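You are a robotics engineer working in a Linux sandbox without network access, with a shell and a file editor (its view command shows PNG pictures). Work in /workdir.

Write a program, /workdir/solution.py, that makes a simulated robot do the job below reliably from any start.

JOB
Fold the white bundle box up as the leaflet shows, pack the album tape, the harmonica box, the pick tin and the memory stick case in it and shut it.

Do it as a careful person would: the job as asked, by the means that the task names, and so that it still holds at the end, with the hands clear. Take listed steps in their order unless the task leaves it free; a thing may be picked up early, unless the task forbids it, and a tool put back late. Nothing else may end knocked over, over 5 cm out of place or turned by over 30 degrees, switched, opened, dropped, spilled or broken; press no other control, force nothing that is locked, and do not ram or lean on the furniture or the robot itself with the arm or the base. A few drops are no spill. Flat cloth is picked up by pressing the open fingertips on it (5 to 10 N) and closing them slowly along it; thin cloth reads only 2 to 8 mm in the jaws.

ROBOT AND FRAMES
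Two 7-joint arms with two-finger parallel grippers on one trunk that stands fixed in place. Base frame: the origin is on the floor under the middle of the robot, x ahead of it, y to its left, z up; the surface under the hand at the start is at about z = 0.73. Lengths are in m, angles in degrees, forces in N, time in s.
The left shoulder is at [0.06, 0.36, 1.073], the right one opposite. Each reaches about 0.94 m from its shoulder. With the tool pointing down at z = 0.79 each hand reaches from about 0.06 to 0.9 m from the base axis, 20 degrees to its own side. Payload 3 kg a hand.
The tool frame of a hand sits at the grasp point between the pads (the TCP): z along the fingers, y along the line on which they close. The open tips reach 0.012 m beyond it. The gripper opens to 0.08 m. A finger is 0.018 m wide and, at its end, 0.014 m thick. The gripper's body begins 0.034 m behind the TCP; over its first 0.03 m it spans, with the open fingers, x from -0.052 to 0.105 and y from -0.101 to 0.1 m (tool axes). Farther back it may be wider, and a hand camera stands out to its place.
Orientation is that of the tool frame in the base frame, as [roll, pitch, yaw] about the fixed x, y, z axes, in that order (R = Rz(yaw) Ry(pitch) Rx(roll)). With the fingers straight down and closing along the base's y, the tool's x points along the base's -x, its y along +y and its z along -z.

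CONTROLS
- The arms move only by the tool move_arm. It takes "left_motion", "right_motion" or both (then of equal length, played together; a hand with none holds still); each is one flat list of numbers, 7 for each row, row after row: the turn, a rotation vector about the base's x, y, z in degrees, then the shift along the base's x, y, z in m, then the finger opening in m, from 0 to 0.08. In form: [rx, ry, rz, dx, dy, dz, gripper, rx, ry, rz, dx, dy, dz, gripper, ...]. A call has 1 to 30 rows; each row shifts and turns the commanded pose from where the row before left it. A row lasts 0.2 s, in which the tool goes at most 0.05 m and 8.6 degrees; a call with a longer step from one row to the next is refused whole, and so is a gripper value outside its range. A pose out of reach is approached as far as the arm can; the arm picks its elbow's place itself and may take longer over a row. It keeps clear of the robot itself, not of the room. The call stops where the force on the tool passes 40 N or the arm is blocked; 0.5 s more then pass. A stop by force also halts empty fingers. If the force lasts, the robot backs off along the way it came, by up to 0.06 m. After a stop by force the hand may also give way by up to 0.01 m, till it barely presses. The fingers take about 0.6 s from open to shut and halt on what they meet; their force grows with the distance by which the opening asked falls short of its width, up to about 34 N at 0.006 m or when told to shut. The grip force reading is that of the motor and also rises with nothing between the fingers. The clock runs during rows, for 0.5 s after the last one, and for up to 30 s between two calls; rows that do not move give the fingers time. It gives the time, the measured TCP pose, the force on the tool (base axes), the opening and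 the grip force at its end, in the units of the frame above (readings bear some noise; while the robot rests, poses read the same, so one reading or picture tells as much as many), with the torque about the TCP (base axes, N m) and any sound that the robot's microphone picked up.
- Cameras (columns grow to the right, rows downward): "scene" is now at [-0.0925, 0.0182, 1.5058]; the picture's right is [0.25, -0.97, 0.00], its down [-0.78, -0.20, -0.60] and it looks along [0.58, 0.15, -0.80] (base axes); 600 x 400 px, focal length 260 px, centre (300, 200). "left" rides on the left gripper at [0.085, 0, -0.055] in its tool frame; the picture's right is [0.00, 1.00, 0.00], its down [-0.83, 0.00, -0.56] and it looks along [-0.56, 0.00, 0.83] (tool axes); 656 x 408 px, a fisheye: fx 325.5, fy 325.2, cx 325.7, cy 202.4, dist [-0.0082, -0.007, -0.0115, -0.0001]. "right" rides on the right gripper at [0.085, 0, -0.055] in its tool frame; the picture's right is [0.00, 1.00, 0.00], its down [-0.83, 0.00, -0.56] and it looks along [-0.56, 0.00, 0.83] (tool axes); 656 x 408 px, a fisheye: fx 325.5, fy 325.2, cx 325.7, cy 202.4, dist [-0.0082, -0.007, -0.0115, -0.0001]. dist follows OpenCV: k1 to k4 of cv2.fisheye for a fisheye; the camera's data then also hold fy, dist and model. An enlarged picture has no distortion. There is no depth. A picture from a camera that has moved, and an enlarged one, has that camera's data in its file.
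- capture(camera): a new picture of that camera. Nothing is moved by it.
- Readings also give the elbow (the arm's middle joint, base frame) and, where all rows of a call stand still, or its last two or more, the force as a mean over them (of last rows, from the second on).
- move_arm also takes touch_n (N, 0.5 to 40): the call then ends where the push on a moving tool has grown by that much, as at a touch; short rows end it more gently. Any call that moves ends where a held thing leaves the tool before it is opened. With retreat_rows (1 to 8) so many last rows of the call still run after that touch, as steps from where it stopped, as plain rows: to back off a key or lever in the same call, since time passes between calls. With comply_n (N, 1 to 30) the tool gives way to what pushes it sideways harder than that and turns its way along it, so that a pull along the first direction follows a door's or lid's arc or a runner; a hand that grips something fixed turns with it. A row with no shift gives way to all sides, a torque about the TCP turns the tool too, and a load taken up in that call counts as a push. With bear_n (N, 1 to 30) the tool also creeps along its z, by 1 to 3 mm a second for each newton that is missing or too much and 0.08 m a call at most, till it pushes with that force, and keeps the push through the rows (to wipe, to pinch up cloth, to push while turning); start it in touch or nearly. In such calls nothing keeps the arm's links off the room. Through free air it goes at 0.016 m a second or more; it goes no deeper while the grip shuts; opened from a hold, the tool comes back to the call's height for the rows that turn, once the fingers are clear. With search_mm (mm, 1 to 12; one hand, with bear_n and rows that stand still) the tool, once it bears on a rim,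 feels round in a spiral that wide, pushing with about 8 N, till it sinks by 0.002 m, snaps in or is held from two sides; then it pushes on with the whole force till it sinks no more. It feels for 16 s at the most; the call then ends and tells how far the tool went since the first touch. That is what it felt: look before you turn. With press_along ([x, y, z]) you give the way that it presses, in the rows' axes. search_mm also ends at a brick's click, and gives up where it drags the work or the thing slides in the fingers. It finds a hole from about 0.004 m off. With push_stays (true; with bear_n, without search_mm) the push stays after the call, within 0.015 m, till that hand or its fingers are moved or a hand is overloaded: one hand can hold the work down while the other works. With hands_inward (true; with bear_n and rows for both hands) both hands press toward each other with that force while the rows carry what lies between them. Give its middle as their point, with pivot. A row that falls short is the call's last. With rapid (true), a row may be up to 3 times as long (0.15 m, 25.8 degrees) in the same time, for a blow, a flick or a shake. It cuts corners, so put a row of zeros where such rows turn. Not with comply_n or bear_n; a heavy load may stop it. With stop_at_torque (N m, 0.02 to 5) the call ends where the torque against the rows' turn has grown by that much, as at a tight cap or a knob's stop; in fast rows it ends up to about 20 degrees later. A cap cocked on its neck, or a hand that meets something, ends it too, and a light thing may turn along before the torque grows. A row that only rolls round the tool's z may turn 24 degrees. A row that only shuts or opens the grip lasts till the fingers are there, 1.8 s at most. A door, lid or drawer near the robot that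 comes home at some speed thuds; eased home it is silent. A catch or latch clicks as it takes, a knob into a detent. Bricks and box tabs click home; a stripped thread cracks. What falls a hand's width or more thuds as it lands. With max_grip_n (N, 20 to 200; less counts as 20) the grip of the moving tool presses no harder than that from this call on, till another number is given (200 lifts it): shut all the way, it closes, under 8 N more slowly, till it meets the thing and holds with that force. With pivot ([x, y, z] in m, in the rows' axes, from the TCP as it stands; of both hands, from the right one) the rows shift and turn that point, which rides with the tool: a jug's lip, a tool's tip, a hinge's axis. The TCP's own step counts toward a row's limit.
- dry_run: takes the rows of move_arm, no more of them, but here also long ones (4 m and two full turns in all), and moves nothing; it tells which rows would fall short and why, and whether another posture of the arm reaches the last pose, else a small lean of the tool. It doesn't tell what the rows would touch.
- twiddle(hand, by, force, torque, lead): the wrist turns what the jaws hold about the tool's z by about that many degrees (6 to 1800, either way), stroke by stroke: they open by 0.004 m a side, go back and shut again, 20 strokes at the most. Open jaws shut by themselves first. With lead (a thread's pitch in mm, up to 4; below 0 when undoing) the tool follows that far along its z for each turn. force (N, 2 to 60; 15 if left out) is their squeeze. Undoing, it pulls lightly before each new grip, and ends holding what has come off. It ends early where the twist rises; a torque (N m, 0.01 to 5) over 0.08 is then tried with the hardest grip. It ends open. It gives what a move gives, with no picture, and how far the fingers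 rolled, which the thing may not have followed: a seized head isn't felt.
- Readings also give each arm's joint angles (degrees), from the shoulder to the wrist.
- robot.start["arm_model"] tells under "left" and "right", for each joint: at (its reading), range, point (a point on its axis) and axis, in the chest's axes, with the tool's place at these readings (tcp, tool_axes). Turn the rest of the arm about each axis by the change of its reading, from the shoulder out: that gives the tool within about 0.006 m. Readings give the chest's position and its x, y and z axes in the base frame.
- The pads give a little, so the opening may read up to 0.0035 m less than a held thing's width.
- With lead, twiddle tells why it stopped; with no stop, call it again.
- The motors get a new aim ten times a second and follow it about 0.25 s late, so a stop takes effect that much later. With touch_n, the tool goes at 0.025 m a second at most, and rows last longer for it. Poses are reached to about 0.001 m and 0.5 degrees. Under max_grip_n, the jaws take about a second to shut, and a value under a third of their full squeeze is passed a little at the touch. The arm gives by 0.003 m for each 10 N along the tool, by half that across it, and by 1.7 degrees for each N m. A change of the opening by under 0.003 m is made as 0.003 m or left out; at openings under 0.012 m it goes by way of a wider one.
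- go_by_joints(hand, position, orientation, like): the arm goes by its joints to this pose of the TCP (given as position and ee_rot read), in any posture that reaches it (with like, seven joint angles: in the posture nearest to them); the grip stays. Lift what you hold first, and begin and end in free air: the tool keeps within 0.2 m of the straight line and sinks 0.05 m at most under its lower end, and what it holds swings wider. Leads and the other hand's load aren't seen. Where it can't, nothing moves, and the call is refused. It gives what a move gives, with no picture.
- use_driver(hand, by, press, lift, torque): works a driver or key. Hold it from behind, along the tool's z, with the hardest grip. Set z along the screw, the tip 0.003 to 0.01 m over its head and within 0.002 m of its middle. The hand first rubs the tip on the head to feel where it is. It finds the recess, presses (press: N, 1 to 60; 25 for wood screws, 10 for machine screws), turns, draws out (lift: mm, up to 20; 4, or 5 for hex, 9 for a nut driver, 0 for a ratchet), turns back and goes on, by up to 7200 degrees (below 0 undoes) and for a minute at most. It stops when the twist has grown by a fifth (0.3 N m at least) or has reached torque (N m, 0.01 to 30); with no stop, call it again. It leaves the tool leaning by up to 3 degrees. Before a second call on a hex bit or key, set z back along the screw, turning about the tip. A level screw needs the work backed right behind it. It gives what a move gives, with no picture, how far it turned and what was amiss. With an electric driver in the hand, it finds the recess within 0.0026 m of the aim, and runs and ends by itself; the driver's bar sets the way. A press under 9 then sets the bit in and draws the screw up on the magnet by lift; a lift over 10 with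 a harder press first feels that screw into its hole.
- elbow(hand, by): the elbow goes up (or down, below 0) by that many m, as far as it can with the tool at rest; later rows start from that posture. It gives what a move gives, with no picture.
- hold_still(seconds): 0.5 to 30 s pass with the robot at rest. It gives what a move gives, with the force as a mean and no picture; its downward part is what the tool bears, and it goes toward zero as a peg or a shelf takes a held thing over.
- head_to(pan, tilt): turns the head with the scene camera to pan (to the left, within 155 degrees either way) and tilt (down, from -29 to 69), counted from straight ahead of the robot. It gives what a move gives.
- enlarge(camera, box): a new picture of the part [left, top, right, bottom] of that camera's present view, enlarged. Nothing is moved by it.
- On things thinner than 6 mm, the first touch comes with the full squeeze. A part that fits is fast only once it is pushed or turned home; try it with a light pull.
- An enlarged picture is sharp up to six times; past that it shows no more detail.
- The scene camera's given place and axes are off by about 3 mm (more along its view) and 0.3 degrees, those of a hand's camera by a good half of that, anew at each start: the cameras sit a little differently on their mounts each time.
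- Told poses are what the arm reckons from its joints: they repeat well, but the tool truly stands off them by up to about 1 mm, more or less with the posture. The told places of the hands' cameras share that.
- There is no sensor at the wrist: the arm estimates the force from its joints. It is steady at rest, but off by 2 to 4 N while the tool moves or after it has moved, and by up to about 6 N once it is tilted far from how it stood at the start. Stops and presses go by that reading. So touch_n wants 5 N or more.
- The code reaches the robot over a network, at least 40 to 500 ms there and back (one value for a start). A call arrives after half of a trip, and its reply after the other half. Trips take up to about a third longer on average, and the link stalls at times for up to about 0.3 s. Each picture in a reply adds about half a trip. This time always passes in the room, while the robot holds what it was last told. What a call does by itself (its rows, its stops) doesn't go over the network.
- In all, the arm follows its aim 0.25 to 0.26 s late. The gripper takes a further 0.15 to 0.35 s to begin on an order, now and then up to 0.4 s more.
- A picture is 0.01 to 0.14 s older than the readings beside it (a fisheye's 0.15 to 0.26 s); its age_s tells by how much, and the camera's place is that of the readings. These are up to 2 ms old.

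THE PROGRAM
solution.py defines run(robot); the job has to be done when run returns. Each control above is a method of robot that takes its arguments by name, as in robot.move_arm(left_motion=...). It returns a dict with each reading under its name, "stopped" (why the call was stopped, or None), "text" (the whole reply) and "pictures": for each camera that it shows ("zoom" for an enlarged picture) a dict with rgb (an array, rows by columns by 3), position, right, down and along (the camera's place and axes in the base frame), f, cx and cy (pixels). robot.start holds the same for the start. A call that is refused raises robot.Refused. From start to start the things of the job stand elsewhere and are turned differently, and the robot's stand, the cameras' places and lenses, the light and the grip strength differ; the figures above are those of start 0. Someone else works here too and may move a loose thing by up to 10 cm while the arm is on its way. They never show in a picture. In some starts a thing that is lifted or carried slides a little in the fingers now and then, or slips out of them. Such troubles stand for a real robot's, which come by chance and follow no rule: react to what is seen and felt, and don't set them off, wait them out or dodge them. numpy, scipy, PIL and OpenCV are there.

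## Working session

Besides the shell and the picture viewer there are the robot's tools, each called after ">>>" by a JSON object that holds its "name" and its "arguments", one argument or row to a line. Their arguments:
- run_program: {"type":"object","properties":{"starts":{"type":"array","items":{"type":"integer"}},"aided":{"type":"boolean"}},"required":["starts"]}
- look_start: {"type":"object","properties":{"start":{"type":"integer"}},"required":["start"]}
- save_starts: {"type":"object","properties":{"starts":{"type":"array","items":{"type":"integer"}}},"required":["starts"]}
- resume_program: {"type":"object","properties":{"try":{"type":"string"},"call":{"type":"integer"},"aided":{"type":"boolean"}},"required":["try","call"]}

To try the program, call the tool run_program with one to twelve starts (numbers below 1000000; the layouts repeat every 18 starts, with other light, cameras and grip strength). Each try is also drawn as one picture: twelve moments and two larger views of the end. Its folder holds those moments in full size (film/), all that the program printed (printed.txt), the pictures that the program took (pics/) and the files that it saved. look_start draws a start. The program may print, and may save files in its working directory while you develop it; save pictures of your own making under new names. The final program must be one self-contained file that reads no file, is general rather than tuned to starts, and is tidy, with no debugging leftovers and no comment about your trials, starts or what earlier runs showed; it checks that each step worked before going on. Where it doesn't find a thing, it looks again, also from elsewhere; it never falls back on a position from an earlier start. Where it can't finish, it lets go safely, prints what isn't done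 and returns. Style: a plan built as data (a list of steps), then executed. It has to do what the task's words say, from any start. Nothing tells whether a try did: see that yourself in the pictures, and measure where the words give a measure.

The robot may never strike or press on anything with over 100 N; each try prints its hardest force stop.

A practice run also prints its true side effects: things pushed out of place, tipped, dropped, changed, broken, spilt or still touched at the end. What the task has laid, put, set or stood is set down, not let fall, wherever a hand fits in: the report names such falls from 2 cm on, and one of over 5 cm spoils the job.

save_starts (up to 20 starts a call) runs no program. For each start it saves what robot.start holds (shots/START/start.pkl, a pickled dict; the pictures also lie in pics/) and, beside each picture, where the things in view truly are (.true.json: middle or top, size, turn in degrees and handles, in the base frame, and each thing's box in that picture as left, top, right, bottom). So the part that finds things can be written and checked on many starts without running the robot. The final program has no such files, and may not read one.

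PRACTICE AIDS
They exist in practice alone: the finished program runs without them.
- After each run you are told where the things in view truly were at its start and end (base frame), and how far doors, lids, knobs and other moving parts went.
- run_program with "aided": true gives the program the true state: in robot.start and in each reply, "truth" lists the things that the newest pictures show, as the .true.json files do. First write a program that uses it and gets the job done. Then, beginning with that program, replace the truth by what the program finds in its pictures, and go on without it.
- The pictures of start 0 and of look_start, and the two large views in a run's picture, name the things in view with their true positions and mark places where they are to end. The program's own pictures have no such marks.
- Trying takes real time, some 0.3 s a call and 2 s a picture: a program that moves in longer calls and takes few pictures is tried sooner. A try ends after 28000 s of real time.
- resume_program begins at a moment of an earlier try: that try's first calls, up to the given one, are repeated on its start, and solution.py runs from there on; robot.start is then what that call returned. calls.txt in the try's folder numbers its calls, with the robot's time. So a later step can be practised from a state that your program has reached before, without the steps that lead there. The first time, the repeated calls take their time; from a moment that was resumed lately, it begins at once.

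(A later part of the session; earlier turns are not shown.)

```bash
cd /workdir/dev; awk '/^== 9/,/^== 18/' ../runs/138_start228/log.txt | cut -c1-250 | head -90
```

```text
== 9 hold the floor down (call 91)
   92 move t144.7 l p[145.5  27.5 123.6] f[0.4 0.6 2.4] g76.0/0 r p[-121.2 -119.7  112.6] f[0.2 1.2 2.6] g60.3/0 
   93 move t146.1 l p[ 80.4 140.3 133. ] f[-0.8  0.3  2. ] g60.2/0 r p[-120.  -120.   112.3] f[ 1.6 -1.4  1.4] g60.3/0 
   94 go_b t149.2 l p[ 39.9 132.  133.9] f[ 0.3 -0.7  2.4] g60.2/0 r p[-120.3 -119.9  112.5] f[ 1.7 -0.7  0.6] g60.3/0 
   95 move t150.7 l p[ 40.2 133.  133.9] f[-0.6 -0.7  2.3] g36.2/0 r p[-120.2 -119.9  112.4] f[ 1.8 -0.5  0.3] g60.3/0 
   96 go_b t153.9 l p[ 40.2 133.  133.8] f[-1.7 -0.2  3. ] g36.2/0 r p[  0.2 -82.3 123.2] f[ 0.7 -0.8  0.2] g60.3/0 
   97 move t155.2 l p[ 40.2 133.  133.9] f[-1.7 -0.2  3.1] g36.2/0 r p[  0.2 -82.5 125. ] f[0.6 0.3 1.4] g80.0/0 
   LOOK n191-0 d0.6 0s 100 err 1.0 -1.8 yaw 2.6/3
   101 move t158.1 l p[ 39.7 132.9 133.9] f[-1.4  0.1  2.3] g36.2/0 r p[  0.  -52.4  24.4] f[-0.1  0.5  0.5] g80.0/0 
   102 move t159.5 l p[ 39.4 132.9 134.1] f[-1.4  0.1  2.2] g36.2/0 r p[  0.5 -52.3  16.7] f[-0.9 -3.2 14.1] g80.0/0 
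== 10 fold the near back ear (call 102)
   103 move t161.5 l p[-85.7 138.9  33.8] f[-0.2  1.   1.7] g79.8/0 r p[  0.5 -52.3  16.7] f[-0.5 -2.4 13.9] g80.0/0 
   104 move t166.9 l p[-42.7  52.3  34.3] f[-0.5  1.5  2.6] g79.8/0 r p[  0.6 -52.3  16.7] f[-0.4 -2.8 14.5] g80.0/0 
   105 move t169.1 l p[-18.1  89.1  96.2] f[0.2 1.4 2. ] g79.8/0 r p[  0.7 -52.3  16.7] f[-0.6 -2.2 14.4] g80.0/0 
   LOOK n116-0 d0.8 0s 107 err -0.0 -2.3 yaw 2.3/3 ns=74~1/74 nbe=83~1/85
== 11 fold the far back ear (call 107)
   108 move t172.0 l p[109.5 139.5  31. ] f[-0.1  2.   2.2] g35.8/0 r p[  2.  -52.7  16.7] f[ 1.  -2.4 13.9] g80.0/0 
   109 move t177.4 l p[75.9 52.6 29.4] f[-2.9  0.4  0.9] g14.1/0 r p[  2.  -52.7  16.7] f[ 1.3 -2.2 14.1] g80.0/0 
   110 move t179.6 l p[44.4 89.4 91.9] f[0.6 2.3 1.6] g29.1/0 r p[  2.  -52.7  16.7] f[ 1.2 -1.8 14.1] g80.0/0 
   LOOK n120-0 d0.5 0s 112 err 0.4 -1.5 yaw 2.8/3 fs=68~1/68 fbe=85~2/87
== 12 hold the sides upright (call 112)
   113 move t181.6 l p[16.6 82.2 39.1] f[-0.6 -0.4  1.9] g10.1/0 r p[  1.1 -53.5  16.7] f[ 1.4 -2.1 14.3] g80.0/0 
   114 move t184.2 l p[-3.2 82.3 21.9] f[-1.2  0.6  8.4] g10.1/0 r p[  1.1 -53.5  16.7] f[ 2.  -1.8 13.7] g80.0/0 
   115 move t187.1 l p[-3.2 82.4 21.8] f[-3.   0.6 10. ] g10.1/0 r p[-150.8  -47.2   53.7] f[-1.3  1.3  2.1] g0.0/33 
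   116 move t188.7 l p[-3.2 82.4 21.8] f[-2.3  0.6  9.1] g10.1/0 r p[-121.1  -47.7   56.4] f[0.3 1.8 0.9] g0.0/33 
   117 move t190.7 l p[-1.2 82.1 16.7] f[-4.7 -1.2 21.6] g29.8/0 r p[-132.7  -47.8   57. ] f[-0.2  0.   1.9] g0.0/34 
   118 move t192.5 l p[-1.1 82.1 16.7] f[-5.8 -0.  22.8] g29.8/0 r p[ -30.8 -131.7  125.7] f[ 0.6 -0.7  0.8] g35.8/0 
   LOOK n155-0 d0.6 0s 120 err 1.1 0.0 yaw 2.7/3 ns=89~2/90 fs=90~1/90
== 13 fold the near front ear (call 120)
   121 move t195.0 l p[-5.5 81.9 16.7] f[-5.1 -1.5 24.2] g29.8/0 r p[-109.7 -138.3   31.8] f[1.1 0.4 2.3] g35.8/0 
   122 move t200.4 l p[-5.3 82.  16.7] f[-4.4 -0.7 23.1] g29.8/0 r p[-72.6 -53.3  29.4] f[ 2.7 -2.1  2.4] g13.6/0 
   123 move t202.6 l p[-5.2 81.7 16.6] f[-3.8 -1.1 22.7] g29.8/0 r p[-45.2 -89.4 124.6] f[ 0.2 -0.8  2.3] g28.3/0 
   LOOK n133-1 d0.6 0s 125 err 0.6 -1.3 yaw 2.5/3 ns=92~1/90 nfe=94~2/92
== 14 fold the far front ear (call 125)
   126 move t205.6 l p[-5.9 83.1 16.6] f[-3.9 -0.7 23.1] g29.9/0 r p[ 108.9 -138.7   31.7] f[0.9 2.  1.6] g36.3/0 
   127 move t211.0 l p[-5.7 83.1 16.6] f[-3.1 -0.8 22.5] g29.9/0 r p[ 73.1 -52.7  29.2] f[ 0.4 -0.6  4.5] g14.2/0 
   128 move t213.2 l p[-5.6 83.1 16.6] f[-2.8 -1.3 22.7] g29.9/0 r p[ 44.3 -89.9 124.8] f[-0.1 -1.1  0.4] g28.5/0 
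   LOOK n153-0 d0.5 0s 130 err 1.4 -0.9 yaw 2.7/3 fs=89~1/89 ffe=92~2/92
== 15 raise the front wall (call 130)
   131 move t217.7 l p[-6.1 82.7 16.6] f[-2.8 -1.  22.3] g30.1/0 r p[   0.1 -163.    22.8] f[ 1.8 -0.4  3.9] g80.0/0 
   132 move t223.1 l p[-5.5 86.  16.9] f[-2.5  6.2 21.3] g30.1/0 r p[   1.4 -136.    49.6] f[ -0.1 -13.    8.3] g80.2/1 
   133 move t225.7 l p[-5.4 85.7 16.9] f[-2.8  5.7 22.3] g30.1/0 r p[  -0.6 -162.5   22.2] f[1.3 0.3 2.7] g80.0/0 
   134 move t229.8 l p[-5.3 85.6 16.9] f[-1.6  5.  21.1] g30.1/0 r p[   0.5 -139.4   69. ] f[-3.6 -8.3  6. ] g80.0/0 
   135 move t233.8 l p[-5.3 85.6 16.9] f[-2.1  5.1 21.6] g30.1/0 r p[  0.4 -89.2  85.3] f[ 2.6 -5.9  4.1] g45.8/1 
   136 move t235.6 l p[-5.1 85.4 16.7] f[-1.7  5.  21.9] g30.1/0 r p[  -1.2 -195.2  110.6] f[0.  0.4 1.7] g0.0/34 
   LOOK n158-0 d0.4 2s 138 err -0.7 -1.8 yaw 2.7/3 (nbe 83/88) front=20~3/12 (top 0/23) inner=0~5/14
== 16 fold the front wall over (call 138)
   139 move t238.9 l p[-4.1 83.  16.7] f[-2.1  4.5 22.5] g30.1/0 r p[  -1.  -196.2   64.1] f[ 0.7 -0.3  1.4] g0.0/33 
   140 move t242.2 l p[-4.  82.8 16.7] f[-1.6  3.5 21.6] g30.1/0 r p[  -0.8 -121.5   79.4] f[-1.6 -0.3  1.4] g20.2/0 
   141 move t246.0 l p[-3.8 82.6 16.8] f[-1.4  3.  21.7] g30.1/0 r p[ -0.6 -75.6  59.9] f[2.1 0.7 1.5] g42.1/0 
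   142 move t249.8 l p[-3.8 82.5 16.8] f[-1.6  3.1 21.6] g30.1/0 r p[  0.4 -77.1  22.3] f[ 0.9 -0.7  0.2] g27.2/0 
== 17 lock its tabs (call 142)
   143 move t251.2 l p[-3.8 82.5 16.8] f[-1.4  3.  21.6] g30.1/0 r p[  0.4 -74.5  23.1] f[1.7 0.2 2. ] g17.3/0 
   144 move t253.0 l p[-3.8 82.4 16.8] f[-1.5  3.2 21.7] g30.1/0 r p[  0.4 -81.7  25.3] f[ 1.1 -1.8  1.8] g6.4/0 
   145 move t254.9 l p[-3.8 82.4 16.8] f[-1.5  3.  21.6] g30.1/0 r p[  0.7 -88.2  24.6] f[1.5 1.2 2.2] g0.0/30 
   146 move t256.7 l p[-3.8 82.4 16.8] f[-1.5  2.9 21.6] g30.1/0 r p[  0.7 -93.4  23.9] f[ 1.1 -0.9  2.9] g0.0/30 
   147 move t258.5 l p[-3.8 82.3 16.8] f[-1.6  2.8 21.8] g30.1/0 r p[  0.8 -91.6  23.6] f[ 0.3 -1.   2.4] g0.0/30 
   148 move t260.1 l p[-3.8 82.3 16.8] f[-1.4  2.7 21.7] g30.1/0 r p[  1.1 -90.3  24.3] f[-0.6  0.5  1.1] g0.0/30 
   149 move t261.7 l p[-3.8 82.3 16.8] f[-1.4  2.4 21.6] g30.1/0 r p[  0.6 -89.1  23.8] f[ 1.6 -0.1  2.6] g0.0/29 
   150 move t262.9 l p[-3.8 82.3 16.8] f[-1.4  2.5 21.8] g30.1/0 r p[  0.6 -89.2  21.9] f[ 0.5 -1.5  3.4] g0.0/30 
   151 move t265.6 l p[-3.7 82.3 16.8] f[-0.1  2.7 20.7] g30.1/0 r p[  1.  -89.3  15.3] f[-4.4 -7.8 18.5] g0.0/30 
   152 move t268.2 l p[-3.7 82.3 16.8] f[-1.2  2.4 21.6] g30.1/0 r p[  1.1 -88.2  23.4] f[0.7 0.3 2.1] g0.0/30 
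   153 move t270.0 l p[-3.7 82.2 16.8] f[-1.3  2.3 21.8] g30.1/0 r p[  0.7 -90.2  24. ] f[1.2 0.2 1.3] g0.0/30 
   154 move t271.7 l p[-3.7 82.2 16.8] f[-1.3  2.4 21.6] g30.1/0 r p[  0.5 -91.2  23.5] f[-0.1  0.6  1.5] g0.0/29 
   155 move t273.5 l p[-3.7 82.2 16.8] f[-1.3  2.5 21.6] g30.1/0 r p[  0.3 -93.1  23.8] f[ 1.  -0.2  1.7] g0.0/30 
   156 move t275.3 l p[-3.7 82.1 16.8] f[-1.1  2.2 21.4] g30.1/0 r p[  0.6 -91.3  23.5] f[1.6 0.  0.9] g0.0/30 
   157 move t276.9 l p[-3.7 82.1 16.8] f[-1.1  2.1 21.7] g30.2/0 r p[  0.3 -89.7  23.7] f[ 0.9 -0.3  1.2] g0.0/29 
   158 move t278.5 l p[-3.7 82.1 16.8] f[-1.1  2.  21.7] g30.2/0 r p[  1.  -88.7  23.9] f[ 1.7 -0.7  0.9] g0.0/30 
   159 move t279.7 l p[-3.7 82.1 16.8] f[-1.2  2.1 21.7] g30.2/0 r p[  1.  -88.7  22. ] f[ 1.9 -0.2  1.4] g0.0/30 
   160 move t282.1 l p[-3.7 82.1 16.8] f[ 0.   2.2 20.8] g30.2/0 r p[  0.6 -88.3  15.4] f[-4.7 -4.2 17.3] g0.0/30 
   161 move t284.8 l p[-3.7 82.1 16.8] f[-1.1  2.  21.6] g30.2/0 r p[  1.  -87.6  23.6] f[-0.1  0.2 -0.3] g0.0/30 
   162 move t286.6 l p[-3.9 82.  16.7] f[-1.   2.  21.7] g30.2/0 r p[  1.  -89.7  24.4] f[0.2 0.7 1.3] g0.0/30 
   163 move t288.2 l p[-3.9 82.  16.7] f[-1.2  1.9 21.7] g30.2/0 r p[  0.4 -90.7  24.2] f[0.  0.6 1.7] g0.0/30 
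   164 move t290.0 l p[-3.9 82.  16.7] f[-1.1  1.9 21.7] g30.2/0 r p[  0.3 -92.5  23.9] f[-0.9 -0.9  2.9] g0.0/29 
   165 move t291.8 l p[-3.9 82.  16.7] f[-1.   1.7 21.6] g30.2/0 r p[  0.7 -91.1  23.6] f[0.6 0.1 1.6] g0.0/30 
   166 move t293.5 l p[-3.9 81.9 16.7] f[-1.   1.7 21.4] g30.2/0 r p[  0.8 -89.4  23.7] f[1.5 0.  2.3] g0.0/30 
   167 move t295.1 l p[-3.9 81.9 16.7] f[-0.9  1.6 21.6] g30.2/0 r p[  0.9 -88.   23.5] f[1.2 1.1 0.6] g0.0/30 
   168 move t296.3 l p[-3.9 81.9 16.7] f[-1.1  1.7 21.6] g30.2/0 r p[  0.8 -88.3  21.6] f[1.1 0.9 0.9] g0.0/30 
   169 move t298.7 l p[-3.9 81.9 16.7] f[ 0.1  2.1 20.7] g30.2/0 r p[  1.2 -88.6  15.3] f[-3.8 -7.6 18.2] g0.0/30 
   170 move t301.3 l p[-3.9 81.9 16.7] f[-0.9  1.6 21.5] g30.2/0 r p[  1.  -86.9  24.3] f[1.3 0.5 2. ] g0.0/30 
   171 move t303.1 l p[-3.9 81.9 16.7] f[-1.   1.7 21.7] g30.2/0 r p[  1.1 -89.   23.8] f[2.7 0.2 1.6] g0.0/30 
   172 move t304.7 l p[-3.9 81.9 16.7] f[-1.   1.7 21.8] g30.2/0 r p[  0.9 -90.3  24. ] f[ 1.9 -0.2  1.8] g0.0/30 
   173 move t307.3 l p[-3.9 81.9 16.7] f[-0.7  1.5 21.4] g30.2/0 r p[  0.6 -92.   23.6] f[ 0.1 -0.6  1.2] g0.0/30 
   174 move t309.1 l p[-4.  81.8 16.7] f[-0.9  1.6 21.6] g30.2/0 r p[ -0.  -90.2  23.4] f[-0.9  0.  -0.3] g0.0/30 
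   175 move t310.8 l p[-4.  81.8 16.7] f[-0.7  1.3 21.2] g30.2/0 r p[  0.6 -88.3  23.8] f[2.3 1.2 0.8] g0.0/30 
   176 move t312.4 l p[-4.  81.8 16.7] f[-0.9  1.5 21.7] g30.2/0 r p[ -0.1 -87.5  23.6] f[ 0.2 -1.3 -0.6] g0.0/30 
   177 move t314.3 l p[-4.  81.8 16.7] f[-0.9  1.4 21.7] g30.2/0 r p[  0.9 -87.5  21.9] f[ 0.2 -0.6 -0.5] g0.0/30 
   178 move t316.7 l p[-3.9 81.8 16.7] f[ 0.1  1.6 21. ] g30.2/0 r p[  0.5 -87.9  15.3] f[-4.  -6.4 14.6] g0.0/30 
   179 move t319.3 l p[-3.9 81.8 16.7] f[-0.7  1.3 21.8] g30.2/0 r p[  0.5 -86.6  23.7] f[ 0.8 -0.3  1.3] g0.0/30 
   180 move t321.1 l p[-3.9 81.7 16.7] f[-0.9  1.4 21.8] g30.2/0 r p[  0.7 -88.9  24.3] f[-0.4 -1.1  2.1] g0.0/30 
```

View /workdir/runs/138_start228/film.png

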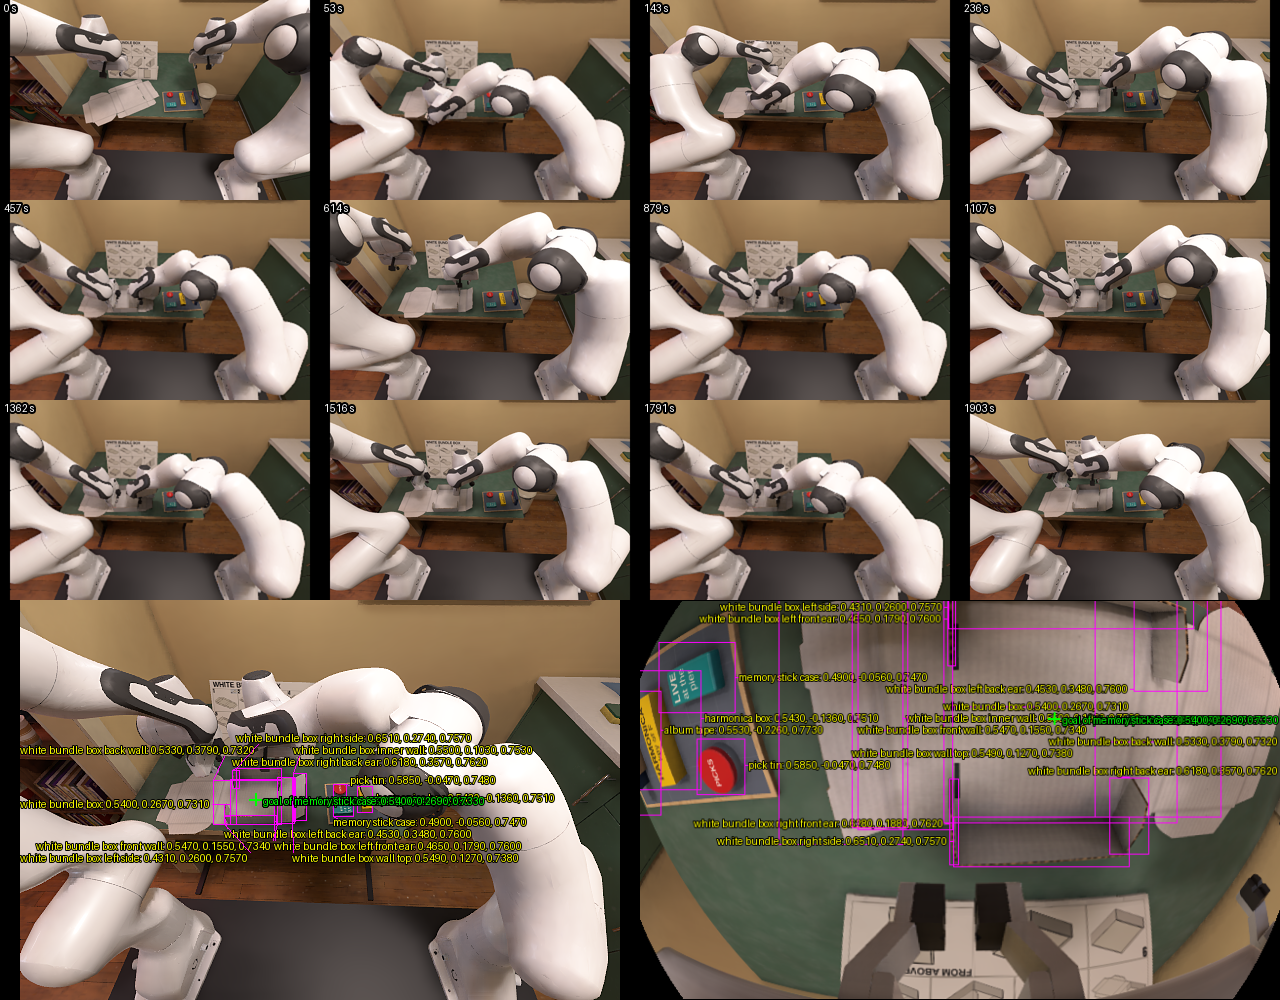

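```bash
cd /workdir/dev; for r in 138_start246 138_start239 126_start216 126_start226 121_start110; do echo "## $r"; awk '/^== 15/,/^== 17/' ../runs/$r/log.txt | cut -c1-220 | head -13; done; grep -h -A9 "^== 15" ../runs/1[012]*/log.txt | grep LOOK | grep -o "front=.*" | tr '\n' ';'; grep -n "^== 15" -A9 ../runs/138_start228/log.txt | grep -E "LOOK|==" | cut -c1-200;  grep -n "LOOK" ../runs/138_start228/log.txt | tail -14 | cut -c1-220
```

```text
## 138_start246
== 15 raise the front wall (call 183)
   184 move t361.8 l p[-2.7 81.  16.9] f[-3.7  1.5 24.8] g29.6/0 r p[  -0.1 -164.    22.4] f[-1.1 -1.7  1.7] g79.6/0 
   185 move t367.6 l p[-2.2 83.1 16.8] f[-2.3  6.4 22.9] g29.8/0 r p[   2.1 -137.5   50.1] f[ -0.7 -17.5   8.9] g80.2/1 
   186 move t370.4 l p[-2.1 83.  16.8] f[-2.9  5.8 23.1] g29.8/0 r p[   0.1 -163.4   21.5] f[0.8 0.4 1.8] g79.6/0 
   187 move t374.6 l p[-1.9 82.8 16.7] f[-1.9  5.5 22.9] g30.2/0 r p[  -0.1 -138.4   67.1] f[-0.6 -3.6 -0.8] g80.0/1 
   188 move t378.8 l p[-1.9 82.7 16.7] f[-2.   5.4 22.2] g30.2/0 r p[ -0.6 -89.6  84.3] f[ 0.1 -4.7  2.8] g45.2/1 
   189 move t380.8 l p[-1.8 82.6 16.7] f[-1.1  5.4 22.9] g30.2/0 r p[  -0.8 -196.2  109.6] f[-0.5  1.8  1.5] g0.0/29 
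   LOOK n105-1 d0.5 1s 191 err 0.3 0.7 yaw 3.8/4 (nbe 83/91) front=30~2/30 (top 0/4) inner=15~3/11
== 16 fold the front wall over (call 191)
   192 move t384.4 l p[-2.3 80.3 17.1] f[-1.7  5.2 23.5] g30.2/1 r p[   0.4 -196.5   63.3] f[-0.3 -0.7  0.8] g0.0/30 
   193 move t387.9 l p[-2.3 80.3 17.1] f[-1.5  4.7 21.9] g30.0/0 r p[   0.1 -122.6   78.7] f[ 0.2 -3.8  2.4] g19.9/0 
   194 move t391.9 l p[-2.3 80.3 17.1] f[-0.1  5.4 21.7] g30.0/0 r p[ -0.3 -75.4  62. ] f[ 0.9 -3.9  6.6] g41.6/0 
   195 move t396.8 l p[-2.2 80.  17.5] f[ 0.1 -0.2  3.1] g30.0/0 r p[ -2.2 -77.1  23.7] f[ 0.8 -0.6  1.1] g27.2/2 stopped in row 16 (right hand): the held thing left the tool; the commanded pose is now the measured one
## 138_start239
== 15 raise the front wall (call 122)
   123 move t243.8 l p[-4.5 82.6 16.4] f[-3.4  1.1 21.1] g29.0/0 r p[  -1.1 -163.9   22. ] f[-1.1  1.1  0.2] g79.8/0 
   124 move t249.7 l p[-3.8 85.6 16.5] f[-2.5  8.9 20.3] g29.1/0 r p[   0.5 -137.6   49. ] f[ -2.9 -16.9   8.1] g80.1/1 
   125 move t252.6 l p[-3.7 85.2 16.5] f[-1.9  7.1 20.4] g29.1/0 r p[  -0.7 -163.2   21.2] f[-0.9  1.4  2.4] g79.8/0 
   126 move t256.9 l p[-3.8 84.9 16.4] f[ 0.   3.9 19.1] g29.1/0 r p[  -0.6 -139.2   67.1] f[-1.7 -2.  -1.8] g80.0/1 
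   127 move t261.1 l p[-3.8 84.9 16.4] f[ 0.   3.8 19.5] g29.1/0 r p[ -0.6 -88.7  84.1] f[-1.5 -3.6  0.9] g45.8/2 
   128 move t263.2 l p[-3.8 84.8 16.4] f[-0.7  4.2 20.9] g29.1/0 r p[  -0.4 -195.3  109.3] f[-0.6  0.1 -1.4] g0.0/21 
   LOOK n204-1 d0.4 1s 130 err 0.9 0.2 yaw 2.1/2 (nbe 84/90) front=30~2/30 inner=14~3/11
== 16 fold the front wall over (call 130)
   131 move t267.3 l p[-4.8 82.7 16.4] f[-0.3  2.3 19.9] g29.1/0 r p[  -0.7 -195.9   62.5] f[-1.5  1.3 -2.6] g0.0/20 
   132 move t270.9 l p[-4.8 82.6 16.4] f[-0.2  3.4 19.8] g29.3/0 r p[  -0.2 -121.9   78. ] f[-0.4 -1.2  0.7] g19.4/0 
   133 move t275.0 l p[-4.8 82.7 16.4] f[-0.2  2.7 19.5] g29.3/0 r p[ -0.4 -75.8  61.2] f[-1.1 -1.9  3.7] g41.4/0 
   134 move t279.5 l p[-4.3 82.9 17.2] f[0.7 1.4 2.8] g29.7/0 r p[ -0.6 -74.9  26.4] f[-0.9 -1.7  1.8] g22.4/16 stopped in row 16 (right hand): the held thing left the tool; the commanded pose is now the measured one
## 126_start216
== 15 raise the front wall (call 129)
   130 move t199.8 l p[-4.8 82.7 16.5] f[-2.6  0.6 17.4] g30.2/0 r p[   0.  -163.8   22.4] f[-0.6 -1.3  0.9] g79.9/0 
   131 move t205.2 l p[-4.3 86.1 16.7] f[-2.2  6.4 17.2] g30.2/0 r p[   2.7 -137.8   48.4] f[ -1.5 -15.7   9. ] g80.2/0 
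   132 move t207.8 l p[-4.2 85.8 16.7] f[-2.7  5.9 18.1] g30.2/0 r p[   0.2 -163.5   21.4] f[-1.8  0.2  1.5] g79.9/0 
   133 move t211.7 l p[-4.2 85.4 16.5] f[-1.7  4.3 17.5] g30.5/0 r p[   1.  -138.6   66.9] f[-1.1 -5.1  0.5] g79.9/0 
   134 move t215.7 l p[-4.1 85.2 16.4] f[-1.7  4.4 17.3] g30.5/0 r p[  1.4 -89.9  84.3] f[-1.3 -3.2  1.6] g44.8/0 
   135 move t217.6 l p[-4.1 84.9 16.4] f[-1.9  3.4 17.8] g30.5/0 r p[   0.8 -196.1  109.4] f[-1.4  1.3  0.3] g0.0/34 
   LOOK n174-0 d0.4 0s 137 err 1.1 0.4 yaw 2.6/3 front=30~1/29 (top 0/5) inner=12~3/9
== 16 fold the front wall over (call 137)
   138 move t219.5 l p[-4.6 81.7 16.5] f[-1.2  3.5 16.9] g30.5/0 r p[   0.9 -196.8   63.2] f[-1.8 -1.1  0.7] g0.0/33 
   139 move t222.2 l p[-4.6 81.6 16.5] f[-1.3  2.6 17.9] g30.5/0 r p[   1.7 -123.    79.1] f[-0.5 -2.8  2.7] g19.7/0 
   140 move t226.0 l p[-4.6 81.5 16.5] f[-1.   2.7 17.3] g30.5/0 r p[  1.8 -76.1  61.4] f[ 0.7 -2.4  4.9] g41.6/0 
   141 move t229.7 l p[-4.6 81.3 16.4] f[-1.  2. 17.] g30.5/0 r p[  1.2 -75.1  24.6] f[1.7 3.7 4.5] g27.8/5 
## 126_start226
== 15 raise the front wall (call 130)
   131 move t254.6 l p[-2.6 82.1 16.6] f[-3.8 -2.7 20.2] g29.9/0 r p[  -0.3 -162.7   21.7] f[-0.6  0.2  1.8] g79.9/0 
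   132 move t260.6 l p[-2.2 86.  16.7] f[-1.1  6.1 18.9] g29.9/0 r p[   2.9 -136.7   48.6] f[ -2.8 -14.5   5.8] g80.1/0 
   133 move t263.4 l p[-2.3 85.3 16.5] f[-1.5  4.  19.8] g30.1/0 r p[   1.3 -162.7   21.2] f[-1.8  0.5  1.6] g79.9/0 
   134 move t267.7 l p[-2.2 84.8 16.3] f[-1.6  3.6 19.4] g30.1/0 r p[   1.7 -138.4   67.4] f[-5.6 -6.7  0.6] g79.9/0 
   135 move t272.0 l p[-2.1 84.8 16.3] f[-1.1  2.7 19.1] g30.1/0 r p[  2.5 -88.4  85.6] f[-2.3 -3.6  4.4] g45.2/1 
   136 move t274.1 l p[-2.1 84.5 16.3] f[-0.7  2.4 18.9] g30.1/0 r p[   1.4 -194.2  109.7] f[-0.4  2.4  0.7] g0.0/34 
   LOOK n186-0 d0.4 0s 138 err -0.1 0.7 yaw 1.2/1 (nbe 84/89) front=29~1/28 (top 0/8) inner=17~3/10
== 16 fold the front wall over (call 138)
   139 move t277.0 l p[-2.2 80.4 16.3] f[-1.5  2.4 19.7] g30.1/0 r p[   1.7 -195.8   63.1] f[-2.7  1.4  2.9] g0.0/34 
   140 move t280.1 l p[-2.2 80.  16.3] f[-1.4  1.5 20.2] g30.1/0 r p[   2.1 -120.9   79. ] f[-0.7 -2.2  3.1] g19.6/0 
   141 move t284.2 l p[-2.2 80.  16.3] f[-1.1  1.9 19. ] g30.1/0 r p[  1.  -74.5  62.1] f[-1.5 -4.2  5.2] g42.3/0 
   142 move t288.7 l p[-2.6 80.5 16.6] f[-0.1 -1.6  2.1] g30.1/0 r p[  1.6 -74.9  27.1] f[-2.3  0.7  4.2] g27.0/4 stopped in row 16 (right hand): the held thing left the tool; the commanded pose is now the measured one
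## 121_start110
== 15 raise the front wall (call 129)
   130 move t249.7 l p[-4.1 83.  16.3] f[-4.4  0.3 20.7] g29.5/0 r p[  -0.6 -162.    22.4] f[ 2.1 -0.3  0.9] g80.0/0 
   131 move t255.6 l p[-3.4 85.9 16.4] f[-2.4  8.4 19.3] g29.5/0 r p[   0.6 -137.    49.7] f[ -1.6 -17.8   9.8] g80.0/0 
   132 move t258.5 l p[-3.2 85.4 16.4] f[-2.4  5.4 19.8] g29.5/0 r p[  -0.9 -161.6   21.8] f[ 0.5 -1.4 -1.8] g80.0/0 
   133 move t262.8 l p[-3.2 85.2 16.4] f[-1.8  4.9 19.2] g29.5/0 r p[  -0.1 -137.1   66.9] f[ 0.2 -7.  -1.4] g80.0/0 
   134 move t267.1 l p[-3.2 85.  16.4] f[-1.8  4.8 19.4] g29.5/0 r p[  0.  -87.2  83.5] f[ 2.6 -5.7 -1.1] g44.7/1 
   135 move t269.2 l p[-3.2 84.8 16.4] f[-1.2  4.4 19.4] g29.5/0 r p[  -0.3 -193.3  109.5] f[ 0.2 -0.5 -4. ] g0.0/30 
   LOOK n180-1 d0.4 0s 137 err -0.1 1.1 yaw 0.3/0 (nbe 85/91) front=32~1/31 inner=12~3/12
== 16 fold the front wall over (call 137)
   138 move t272.5 l p[-4.  82.2 16.3] f[-1.5  3.1 19.9] g29.5/0 r p[  -0.4 -194.3   63.2] f[ 0.4 -1.  -1.7] g0.0/29 
   139 move t275.6 l p[-3.9 82.  16.3] f[-1.5  2.8 19.2] g29.5/0 r p[   0.9 -120.2   79. ] f[ 1.9 -2.3 -1.8] g19.5/0 
   140 move t279.7 l p[-3.9 82.1 16.3] f[-0.4  2.1 17.7] g29.5/0 r p[  1.  -74.5  61.3] f[-0.  -0.3  3.4] g42.0/0 
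   141 move t283.8 l p[-3.9 82.2 16.3] f[-0.7  3.6 19.4] g29.5/0 r p[  1.2 -75.6  23.9] f[ 2.4 -2.4  2.1] g27.2/3 
front=28~1/28 top=3~8/8 inner=14~9/10;front=30~1/28 top=2~8/7 inner=11~9/9;front=28~1/28 top=4~8/8 inner=13~8/10;front=29~1/29 top=3~8/5 inner=13~8/12;front=29~1/29 top=2~8/5 inner=13~9/12;front=29~1/29 top=2~8/6 inner=13~9/11;front=29~1/30 top=3~8/5 inner=13~8/12;front=31~1/30 top=1~9/5 inner=11~9/11;front=26~1/25 top=2~9/7 inner=12~9/9;front=28~2/29 top=5~10/8 inner=14~11/12;front=28~2/30 top=3~10/4 inner=13~11/11;front=30~1/29 top=3~10/7 inner=12~11/10;front=30~2/28 top=3~10/8 inner=13~11/11;front=31~2/30 top=1~10/4 inner=12~11/11;front=26~2/28 top=5~10/8 inner=15~11/10;front=30~1/30 top=0~10/4 inner=11~11/10;front=31~1/30 top=-0~10/1 inner=10~11/12;front=31~1/31 top=-1~10/4 inner=8~11/4;front=29~1/28 top=3~10/7 inner=12~11/12;front=28~1/27 top=3~10/8 inner=12~11/11;front=29~1/30 top=-1~10/6 inner=11~11/4;front=31~2/30 top=0~10/4 inner=11~11/10;front=30~1/30 top=2~10/6 inner=14~11/12;front=32~1/30 top=-1~10/2 inner=10~11/12;front=28~1/29 top=2~10/4 inner=12~11/11;front=32~1/31 inner=12~3/12;front=30~2/30 inner=13~3/12;front=31~1/30 (top 0/5) inner=11~3/10;front=30~1/29 (top 0/7) inner=15~3/10;front=31~2/30 inner=13~3/13;front=30~1/29 (top 0/6) inner=14~3/10;front=30~1/29 (top 0/5) inner=12~3/9;front=32~1/30 inner=10~3/13;front=29~1/28 (top 0/8) inner=17~3/10;124:== 15 raise the front wall (call 130)
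131-   LOOK n158-0 d0.4 2s 138 err -0.7 -1.8 yaw 2.7/3 (nbe 83/88) front=20~3/12 (top 0/23) inner=0~5/14
132-== 16 fold the front wall over (call 138)
391:== 15 raise the front wall (call 360)
392-== 16 fold the front wall over (call 360)
397-== 17 lock its tabs (call 364)
630:== 15 raise the front wall (call 581)
631-== 16 fold the front wall over (call 581)
636-== 17 lock its tabs (call 585)
861:== 15 raise the front wall (call 802)
862-== 16 fold the front wall over (call 802)
867-== 17 lock its tabs (call 806)
105:   LOOK n120-0 d0.5 0s 112 err 0.4 -1.5 yaw 2.8/3 fs=68~1/68 fbe=85~2/87
113:   LOOK n155-0 d0.6 0s 120 err 1.1 0.0 yaw 2.7/3 ns=89~2/90 fs=90~1/90
118:   LOOK n133-1 d0.6 0s 125 err 0.6 -1.3 yaw 2.5/3 ns=92~1/90 nfe=94~2/92
123:   LOOK n153-0 d0.5 0s 130 err 1.4 -0.9 yaw 2.7/3 fs=89~1/89 ffe=92~2/92
131:   LOOK n158-0 d0.4 2s 138 err -0.7 -1.8 yaw 2.7/3 (nbe 83/88) front=20~3/12 (top 0/23) inner=0~5/14
368:   LOOK n183-20 d0.4 48s 341 err -6.1 -1.4 yaw 1.9/3 (ns 92/83) (fs 89/80) nfe=91~2/92 ffe=89~1/92 nbe=83~5/? fbe=86~2/? front=23~1/6 (top 0/17) (inner 0/10)
376:   LOOK n145-17 d0.5 2s 350 err -0.6 -1.8 yaw 2.7/3 (ns 92/83) (front 23/6) (top 0/17) (inner 0/10)
388:   LOOK n123-15 d0.6 4s 360 err 0.6 -2.7 yaw 3.3/3 ns=90~2/91 fs=91~1/91 (front 23/6) (top 0/17) (inner 0/10)
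607:   LOOK n190-20 d0.4 26s 562 err -4.7 -0.6 yaw 2.2/3 (ns 90/83) (fs 91/80) nfe=90~2/91 ffe=86~2/88 nbe=84~4/? fbe=86~3/? front=23~1/6 (top 0/17) (inner 0/10)
615:   LOOK n156-17 d0.5 2s 571 err -0.2 -1.1 yaw 2.9/3 (ns 90/83) (front 23/6) (top 0/17) (inner 0/10)
627:   LOOK n120-17 d0.8 4s 581 err 0.9 -3.2 yaw 3.2/4 ns=87~2/91 fs=91~1/91 (front 23/6) (top 0/17) (inner 0/10)
838:   LOOK n258-6 d0.3 18s 783 err -2.6 -2.0 yaw 2.8/4 (fs 91/80) nfe=90~1/90 ffe=86~1/87 nbe=85~3/? fbe=87~2/? front=22~1/6 (top 0/17) (inner 0/10)
846:   LOOK n160-10 d0.5 0s 792 err -1.1 -1.3 yaw 2.7/4 (front 22/6) (top 0/17) (inner 0/10)
858:   LOOK n139-13 d0.6 3s 802 err 0.8 -1.6 yaw 3.1/4 ns=90~2/91 fs=90~1/90 (front 22/6) (top 0/17) (inner 0/10)
```

```bash
cd /workdir/dev; awk '/^== 9/,/^== 13/' ../runs/138_start246/log.txt | cut -c1-240 | sed -n 1,84p; grep -n "stopped in" ../runs/138_start246/log.txt | cut -c1-250
```

```text
== 9 hold the floor down (call 98)
   99 move t173.5 l p[144.9  28.1 123.4] f[-0.4  0.6  0.3] g75.8/0 r p[-119.8 -119.5  112.5] f[-0.4  0.2  1.9] g60.2/0 
   100 move t175.0 l p[ 80.7 139.6 133.2] f[ 0.7  0.8 -0.1] g59.9/0 r p[-120.  -119.4  112.7] f[-0.8  0.3  0.2] g60.2/0 
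   101 go_b t178.3 l p[ 39.7 132.2 133.8] f[ 0.2 -0.   0. ] g59.9/0 r p[-120.2 -119.4  112.8] f[ 0.3 -0.9 -0.9] g60.2/0 
   102 move t179.7 l p[ 40.6 132.4 133.8] f[ 0.1 -0.  -0.3] g35.7/0 r p[-120.2 -119.4  112.9] f[ 0.4 -0.7 -0.8] g60.2/0 
   103 go_b t183.0 l p[ 40.4 132.6 133.9] f[-0.9 -0.1 -0.3] g35.7/0 r p[ -0.1 -82.7 124.2] f[-1.1  0.   0.6] g60.2/0 
   104 move t184.5 l p[ 40.4 132.5 133.9] f[-0.9 -0.1 -0.4] g35.7/0 r p[ -0.1 -82.8 124.1] f[-1.5 -0.1  0.9] g80.0/0 
   LOOK n153-0 d0.6 0s 107 err 0.1 -0.4 yaw 2.4/2
   108 move t188.0 l p[ 41.1 132.5 134. ] f[-0.6  0.9 -0.8] g35.7/0 r p[  0.6 -52.4  24.1] f[ 0.2 -0.6  1.1] g80.0/0 
   109 move t189.5 l p[ 40.8 132.5 134.1] f[-0.6  1.1 -0.3] g35.7/0 r p[  0.6 -52.2  16.3] f[-3.3 -6.6 17.2] g80.0/0 
== 10 fold the near back ear (call 109)
   110 move t191.5 l p[-84.8 139.2  34.5] f[-1.3 -2.3  0.2] g79.6/0 r p[  0.8 -52.   16.3] f[-2.8 -5.7 17.4] g80.0/0 
   111 move t197.0 l p[-42.9  52.2  34.2] f[-0.5  0.3 -2.1] g79.6/0 r p[  0.9 -51.9  16.3] f[-2.3 -5.7 16.6] g80.0/0 
   112 move t199.4 l p[-17.9  89.2  96.5] f[ 1.3  0.2 -1.8] g79.6/0 r p[  0.9 -51.8  16.3] f[-2.6 -3.7 16.4] g80.0/0 
   LOOK n76-2 d0.8 0s 114 err -1.4 -0.6 yaw 2.5/2 ns=77~2/75 nbe=83~1/86
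== 11 fold the far back ear (call 114)
   115 move t202.8 l p[110.2 139.8  31.1] f[ 0.7  1.6 -0.3] g35.7/0 r p[  1.3 -52.5  16.3] f[-2.7 -4.1 16.7] g80.0/0 
   116 move t208.3 l p[76.6 53.  29.1] f[-1.   1.6 -0.3] g13.9/0 r p[  1.4 -52.4  16.3] f[-2.1 -3.7 16.4] g80.0/0 
   117 move t210.7 l p[45.1 89.5 92.2] f[ 1.9  0.8 -1.3] g29.1/0 r p[  1.4 -52.4  16.3] f[-1.7 -2.9 15.7] g80.0/0 
   LOOK n86-0 d0.5 0s 119 err 0.3 0.3 yaw 2.9/2 fs=70~1/69 fbe=86~2/87
== 12 hold the sides upright (call 119)
   120 move t213.4 l p[17.4 82.2 38.8] f[ 1.4  1.3 -1.1] g10.1/0 r p[ -0.6 -53.3  16.3] f[-3.3 -4.6 17.2] g80.0/0 
   121 move t216.2 l p[-2.9 82.2 22.2] f[-1.   1.9  6. ] g10.1/0 r p[ -0.6 -53.3  16.4] f[-2.1 -3.7 16. ] g80.0/0 
   122 move t219.1 l p[-2.9 82.3 22.1] f[-1.9  1.5  7.1] g10.1/0 r p[-150.7  -47.2   52. ] f[-2.8 -0.3  1.5] g0.0/30 
   123 move t220.9 l p[-2.9 82.3 22. ] f[-1.8  1.5  7.1] g10.1/0 r p[-121.4  -47.8   55.3] f[-2.8 -0.8  2.1] g0.0/30 
   124 move t223.1 l p[-0.7 82.6 17.1] f[-6.8  0.6 21. ] g28.9/0 r p[-133.7  -47.7   56.1] f[0.5 0.1 0.2] g0.0/30 
   125 move t225.8 l p[-0.4 82.6 17.1] f[-5.8  0.4 21. ] g28.9/0 r p[ -30.5 -131.9  124.3] f[-1.9 -1.1  0.3] g35.9/0 
   LOOK n85-0 d0.9 1s 127 err -0.7 0.8 yaw 2.7/3 ns=77~15/89 fs=89~1/90
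 !! hold the sides upright: the sides are not upright
   128 move t230.6 l p[17.1 82.1 38.8] f[-1.1 -1.6  0.7] g9.1/0 r p[ -32.6 -131.2  124. ] f[-2.  -0.3  1.2] g35.9/0 
   129 move t233.4 l p[-1.9 82.2 21.9] f[-2.7 -0.4  6.7] g9.1/0 r p[ -32.8 -131.3  124. ] f[-2.1 -0.3  1.6] g35.9/0 
   130 move t237.0 l p[-2.  82.2 21.9] f[-1.7 -0.2  8.1] g9.1/0 r p[-151.8  -47.2   52.3] f[-0.6 -1.   0.7] g0.0/31 
   131 move t238.7 l p[-1.9 82.3 21.9] f[-0.6 -0.1  7.6] g9.1/0 r p[-122.   -47.4   56.3] f[-2.1  0.1  0.1] g0.0/30 
   132 move t240.9 l p[-0.8 82.2 17.5] f[-5.7  1.  22.7] g28.9/0 r p[-133.8  -47.5   56. ] f[ 0.8 -0.2 -0.1] g0.0/30 
   133 move t243.6 l p[-0.6 82.2 17.4] f[-5.3  1.9 21.4] g28.9/0 r p[ -30.7 -131.4  123.8] f[-0.6 -1.3  0.4] g36.1/0 
   LOOK n87-0 d0.8 1s 135 err -0.8 0.5 yaw 2.8/3 ns=77~11/89 fs=89~1/90
 !! hold the sides upright: the sides are not upright
   136 move t247.6 l p[17.7 82.  39.4] f[-0.5  0.2 -0.1] g9.9/0 r p[ -33.5 -131.2  124.2] f[-0.8 -1.2  0.5] g36.1/0 
   137 move t251.2 l p[-2.4 81.2 22.1] f[-1.2  0.5  7.3] g9.9/0 r p[ -33.4 -132.3  124.2] f[-1.1 -0.6  1. ] g36.1/0 
   138 move t254.7 l p[-2.5 81.2 21.9] f[-2.3  1.8  8.9] g9.9/0 r p[-151.5  -46.8   52.4] f[-0.2 -0.7  1.7] g0.0/27 
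   139 move t256.5 l p[-2.4 81.2 21.9] f[-1.4  1.7  7.7] g9.9/0 r p[-121.1  -46.7   55.7] f[-2.6 -1.4  1. ] g0.0/27 
   140 move t258.6 l p[-1.4 81.  18.2] f[-0.4  0.6  2.1] g30.4/0 r p[-129.9  -46.8   55.9] f[-1.3 -0.8  1.8] g0.0/27 stopped in row 7 (left hand): the force on the tool passed its limit at 40 N (the readings are from after the stop); the co
   141 move t260.0 l p[-0.1 81.5 17.3] f[-6.5  1.8 22.4] g30.0/0 r p[-133.1  -46.9   56.2] f[ 0.1 -1.2  1.3] g0.0/27 
   142 move t262.0 l p[ 0.  81.5 17.3] f[-3.5 -0.6 22. ] g30.0/0 r p[ -30.9 -131.8  123.9] f[-1.1 -0.1  0.4] g35.9/0 
   LOOK n95-0 d0.8 1s 144 err -0.7 0.7 yaw 2.7/3 ns=77~10/90 fs=89~1/90 (fbe 86/91)
 !! hold the sides upright: the sides are not upright
 @ [] could not hold the sides upright
 !! fold the ears in and lock the front wall over them: could not hold the sides upright
   145 move t266.9 l p[-4.  81.6 17.3] f[-3.  -0.9 21.7] g30.2/0 r p[ -35.4 -142.6  190.1] f[-1.1 -1.1 -0.9] g46.0/0 
   146 move t270.6 l p[ -3.2  92.  189.8] f[ 0.5  2.3 -0.4] g40.3/0 r p[ -35.1 -142.5  189.6] f[-1.1 -0.4  0.5] g46.0/0 
   147 go_b t274.2 l p[ 70.1 250.1 250.3] f[-0.1  0.8 -2.6] g40.3/0 r p[ -35.1 -142.2  189.7] f[-0.6 -0.5  1.3] g46.0/0 
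   148 move t275.6 l p[ 70.  249.5 249.4] f[ 0.6  2.  -1.1] g60.2/0 r p[ -35.  -142.2  189.7] f[-0.6 -0.4  1.2] g46.0/0 
   149 go_b t278.9 l p[ 69.8 249.6 249.5] f[-0.7  0.4 -0.2] g60.2/0 r p[ -29.7 -129.8  210. ] f[-0.5  0.2  1.1] g46.0/0 
   150 move t280.3 l p[ 69.9 249.5 249.5] f[-0.6  0.5  0. ] g60.2/0 r p[ -30.  -130.   209.8] f[-1.5 -0.5  1.9] g60.0/0 
   LOOK n221-14 d0.4 19s 153 err 5.5 -0.6 yaw 3.9/3 (ns 77/83) (fs 89/80) nfe=-4~1/0 ffe=2~1/-1 nbe=83~15/? fbe=90~2/? front=-1~1/0
== 9 hold the floor down (call 153)
   154 move t302.8 l p[144.8  27.8 122.2] f[-0.4  0.7 -1.5] g76.2/0 r p[-120.3 -120.1  112.1] f[ 1.2 -1.1  3. ] g60.0/0 
   155 move t304.3 l p[ 79.4 140.2 131.8] f[ 0.1  1.3 -0.4] g60.2/0 r p[-120.1 -120.   112. ] f[-0.7 -1.1  0.2] g60.0/0 
   156 go_b t307.2 l p[ 40.  132.5 134.2] f[-0.1  0.3  0. ] g60.2/0 r p[-120.3 -120.2  112.2] f[-0.5  0.   0.8] g60.0/0 
   157 move t308.9 l p[ 39.9 132.6 133.9] f[ 0.3  0.5 -0.1] g36.3/0 r p[-120.3 -120.2  112.2] f[-0.4  0.1  0.6] g60.0/0 
   158 go_b t312.3 l p[ 39.8 132.7 133.9] f[ 1.  -0.1 -0.5] g36.3/0 r p[  0.5 -82.8 123.5] f[-2.1  0.1  1.1] g60.0/0 
   159 move t313.7 l p[ 39.9 132.6 133.9] f[ 0.9 -0.2 -0.6] g36.3/0 r p[ -0.7 -82.4 124.8] f[-0.8 -0.1 -0.4] g80.0/0 
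   LOOK n162-7 d0.5 0s 162 err 4.7 -0.8 yaw 4.0/3 (fs 89/80)
   163 move t317.4 l p[ 40.9 132.9 133.8] f[ 0.   1.6 -0.5] g36.3/0 r p[  0.1 -52.3  25. ] f[ 0.1 -0.9  0.5] g80.0/0 
   164 move t319.0 l p[ 40.6 132.8 134.1] f[-0.1  1.6 -0.5] g36.3/0 r p[  0.1 -52.2  16.4] f[-4.5 -4.1 14.2] g80.0/0 
== 10 fold the near back ear (call 164)
== 11 fold the far back ear (call 164)
== 12 hold the sides upright (call 164)
   165 move t321.0 l p[16.5 81.4 38.4] f[ 0.6  0.5 -1.8] g10.3/0 r p[  0.1 -52.1  16.4] f[-4.8 -3.9 14.6] g80.0/0 
   166 move t323.8 l p[-3.1 82.1 21.9] f[-0.5  0.2  6.4] g10.3/0 r p[  0.3 -52.   16.4] f[-3.6 -3.4 13.7] g80.0/0 
   167 move t326.7 l p[-3.1 82.2 21.8] f[-1.4  0.7  7.6] g10.3/0 r p[-151.1  -46.7   53.5] f[-0.6  0.   0.5] g0.0/27 
   168 move t328.5 l p[-1.8 82.5 21.8] f[3.4 2.4 4.8] g10.3/0 r p[-122.8  -48.3   56. ] f[-5.8 -3.  -0.3] g0.0/27 
   169 move t330.6 l p[-1.5 83.1 18.3] f[ 0.1 -0.5  3. ] g30.0/0 r p[-129.5  -47.9   56.7] f[-0.4 -0.9  0.1] g0.0/28 stopped in row 7 (left hand): the force on the tool passed its limit at 40 N (the readings are from after the stop); the co
   170 move t332.0 l p[-0.2 82.3 16.9] f[-7.1  2.7 25.6] g29.5/0 r p[-133.7  -48.    56.1] f[ 0.6 -0.4  0.9] g0.0/27 
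   171 move t334.0 l p[-0.  82.3 16.9] f[-6.6  3.1 24.9] g29.5/0 r p[ -31.  -132.2  124.2] f[-0.4 -0.9  0.2] g35.7/0 
   LOOK n91-0 d1.0 0s 173 err 0.6 0.5 yaw 3.5/3 ns=91~2/91 fs=90~1/90 (nbe 83/87)
== 13 fold the near front ear (call 173)
132:   140 move t258.6 l p[-1.4 81.  18.2] f[-0.4  0.6  2.1] g30.4/0 r p[-129.9  -46.8   55.9] f[-1.3 -0.8  1.8] g0.0/27 stopped in row 7 (left hand): the force on the tool passed its limit at 40 N (the readings are from after the stop); the commande
163:   169 move t330.6 l p[-1.5 83.1 18.3] f[ 0.1 -0.5  3. ] g30.0/0 r p[-129.5  -47.9   56.7] f[-0.4 -0.9  0.1] g0.0/28 stopped in row 7 (left hand): the force on the tool passed its limit at 40 N (the readings are from after the stop); the commande
189:   195 move t396.8 l p[-2.2 80.  17.5] f[ 0.1 -0.2  3.1] g30.0/0 r p[ -2.2 -77.1  23.7] f[ 0.8 -0.6  1.1] g27.2/2 stopped in row 16 (right hand): the held thing left the tool; the commanded pose is now the measured one
```

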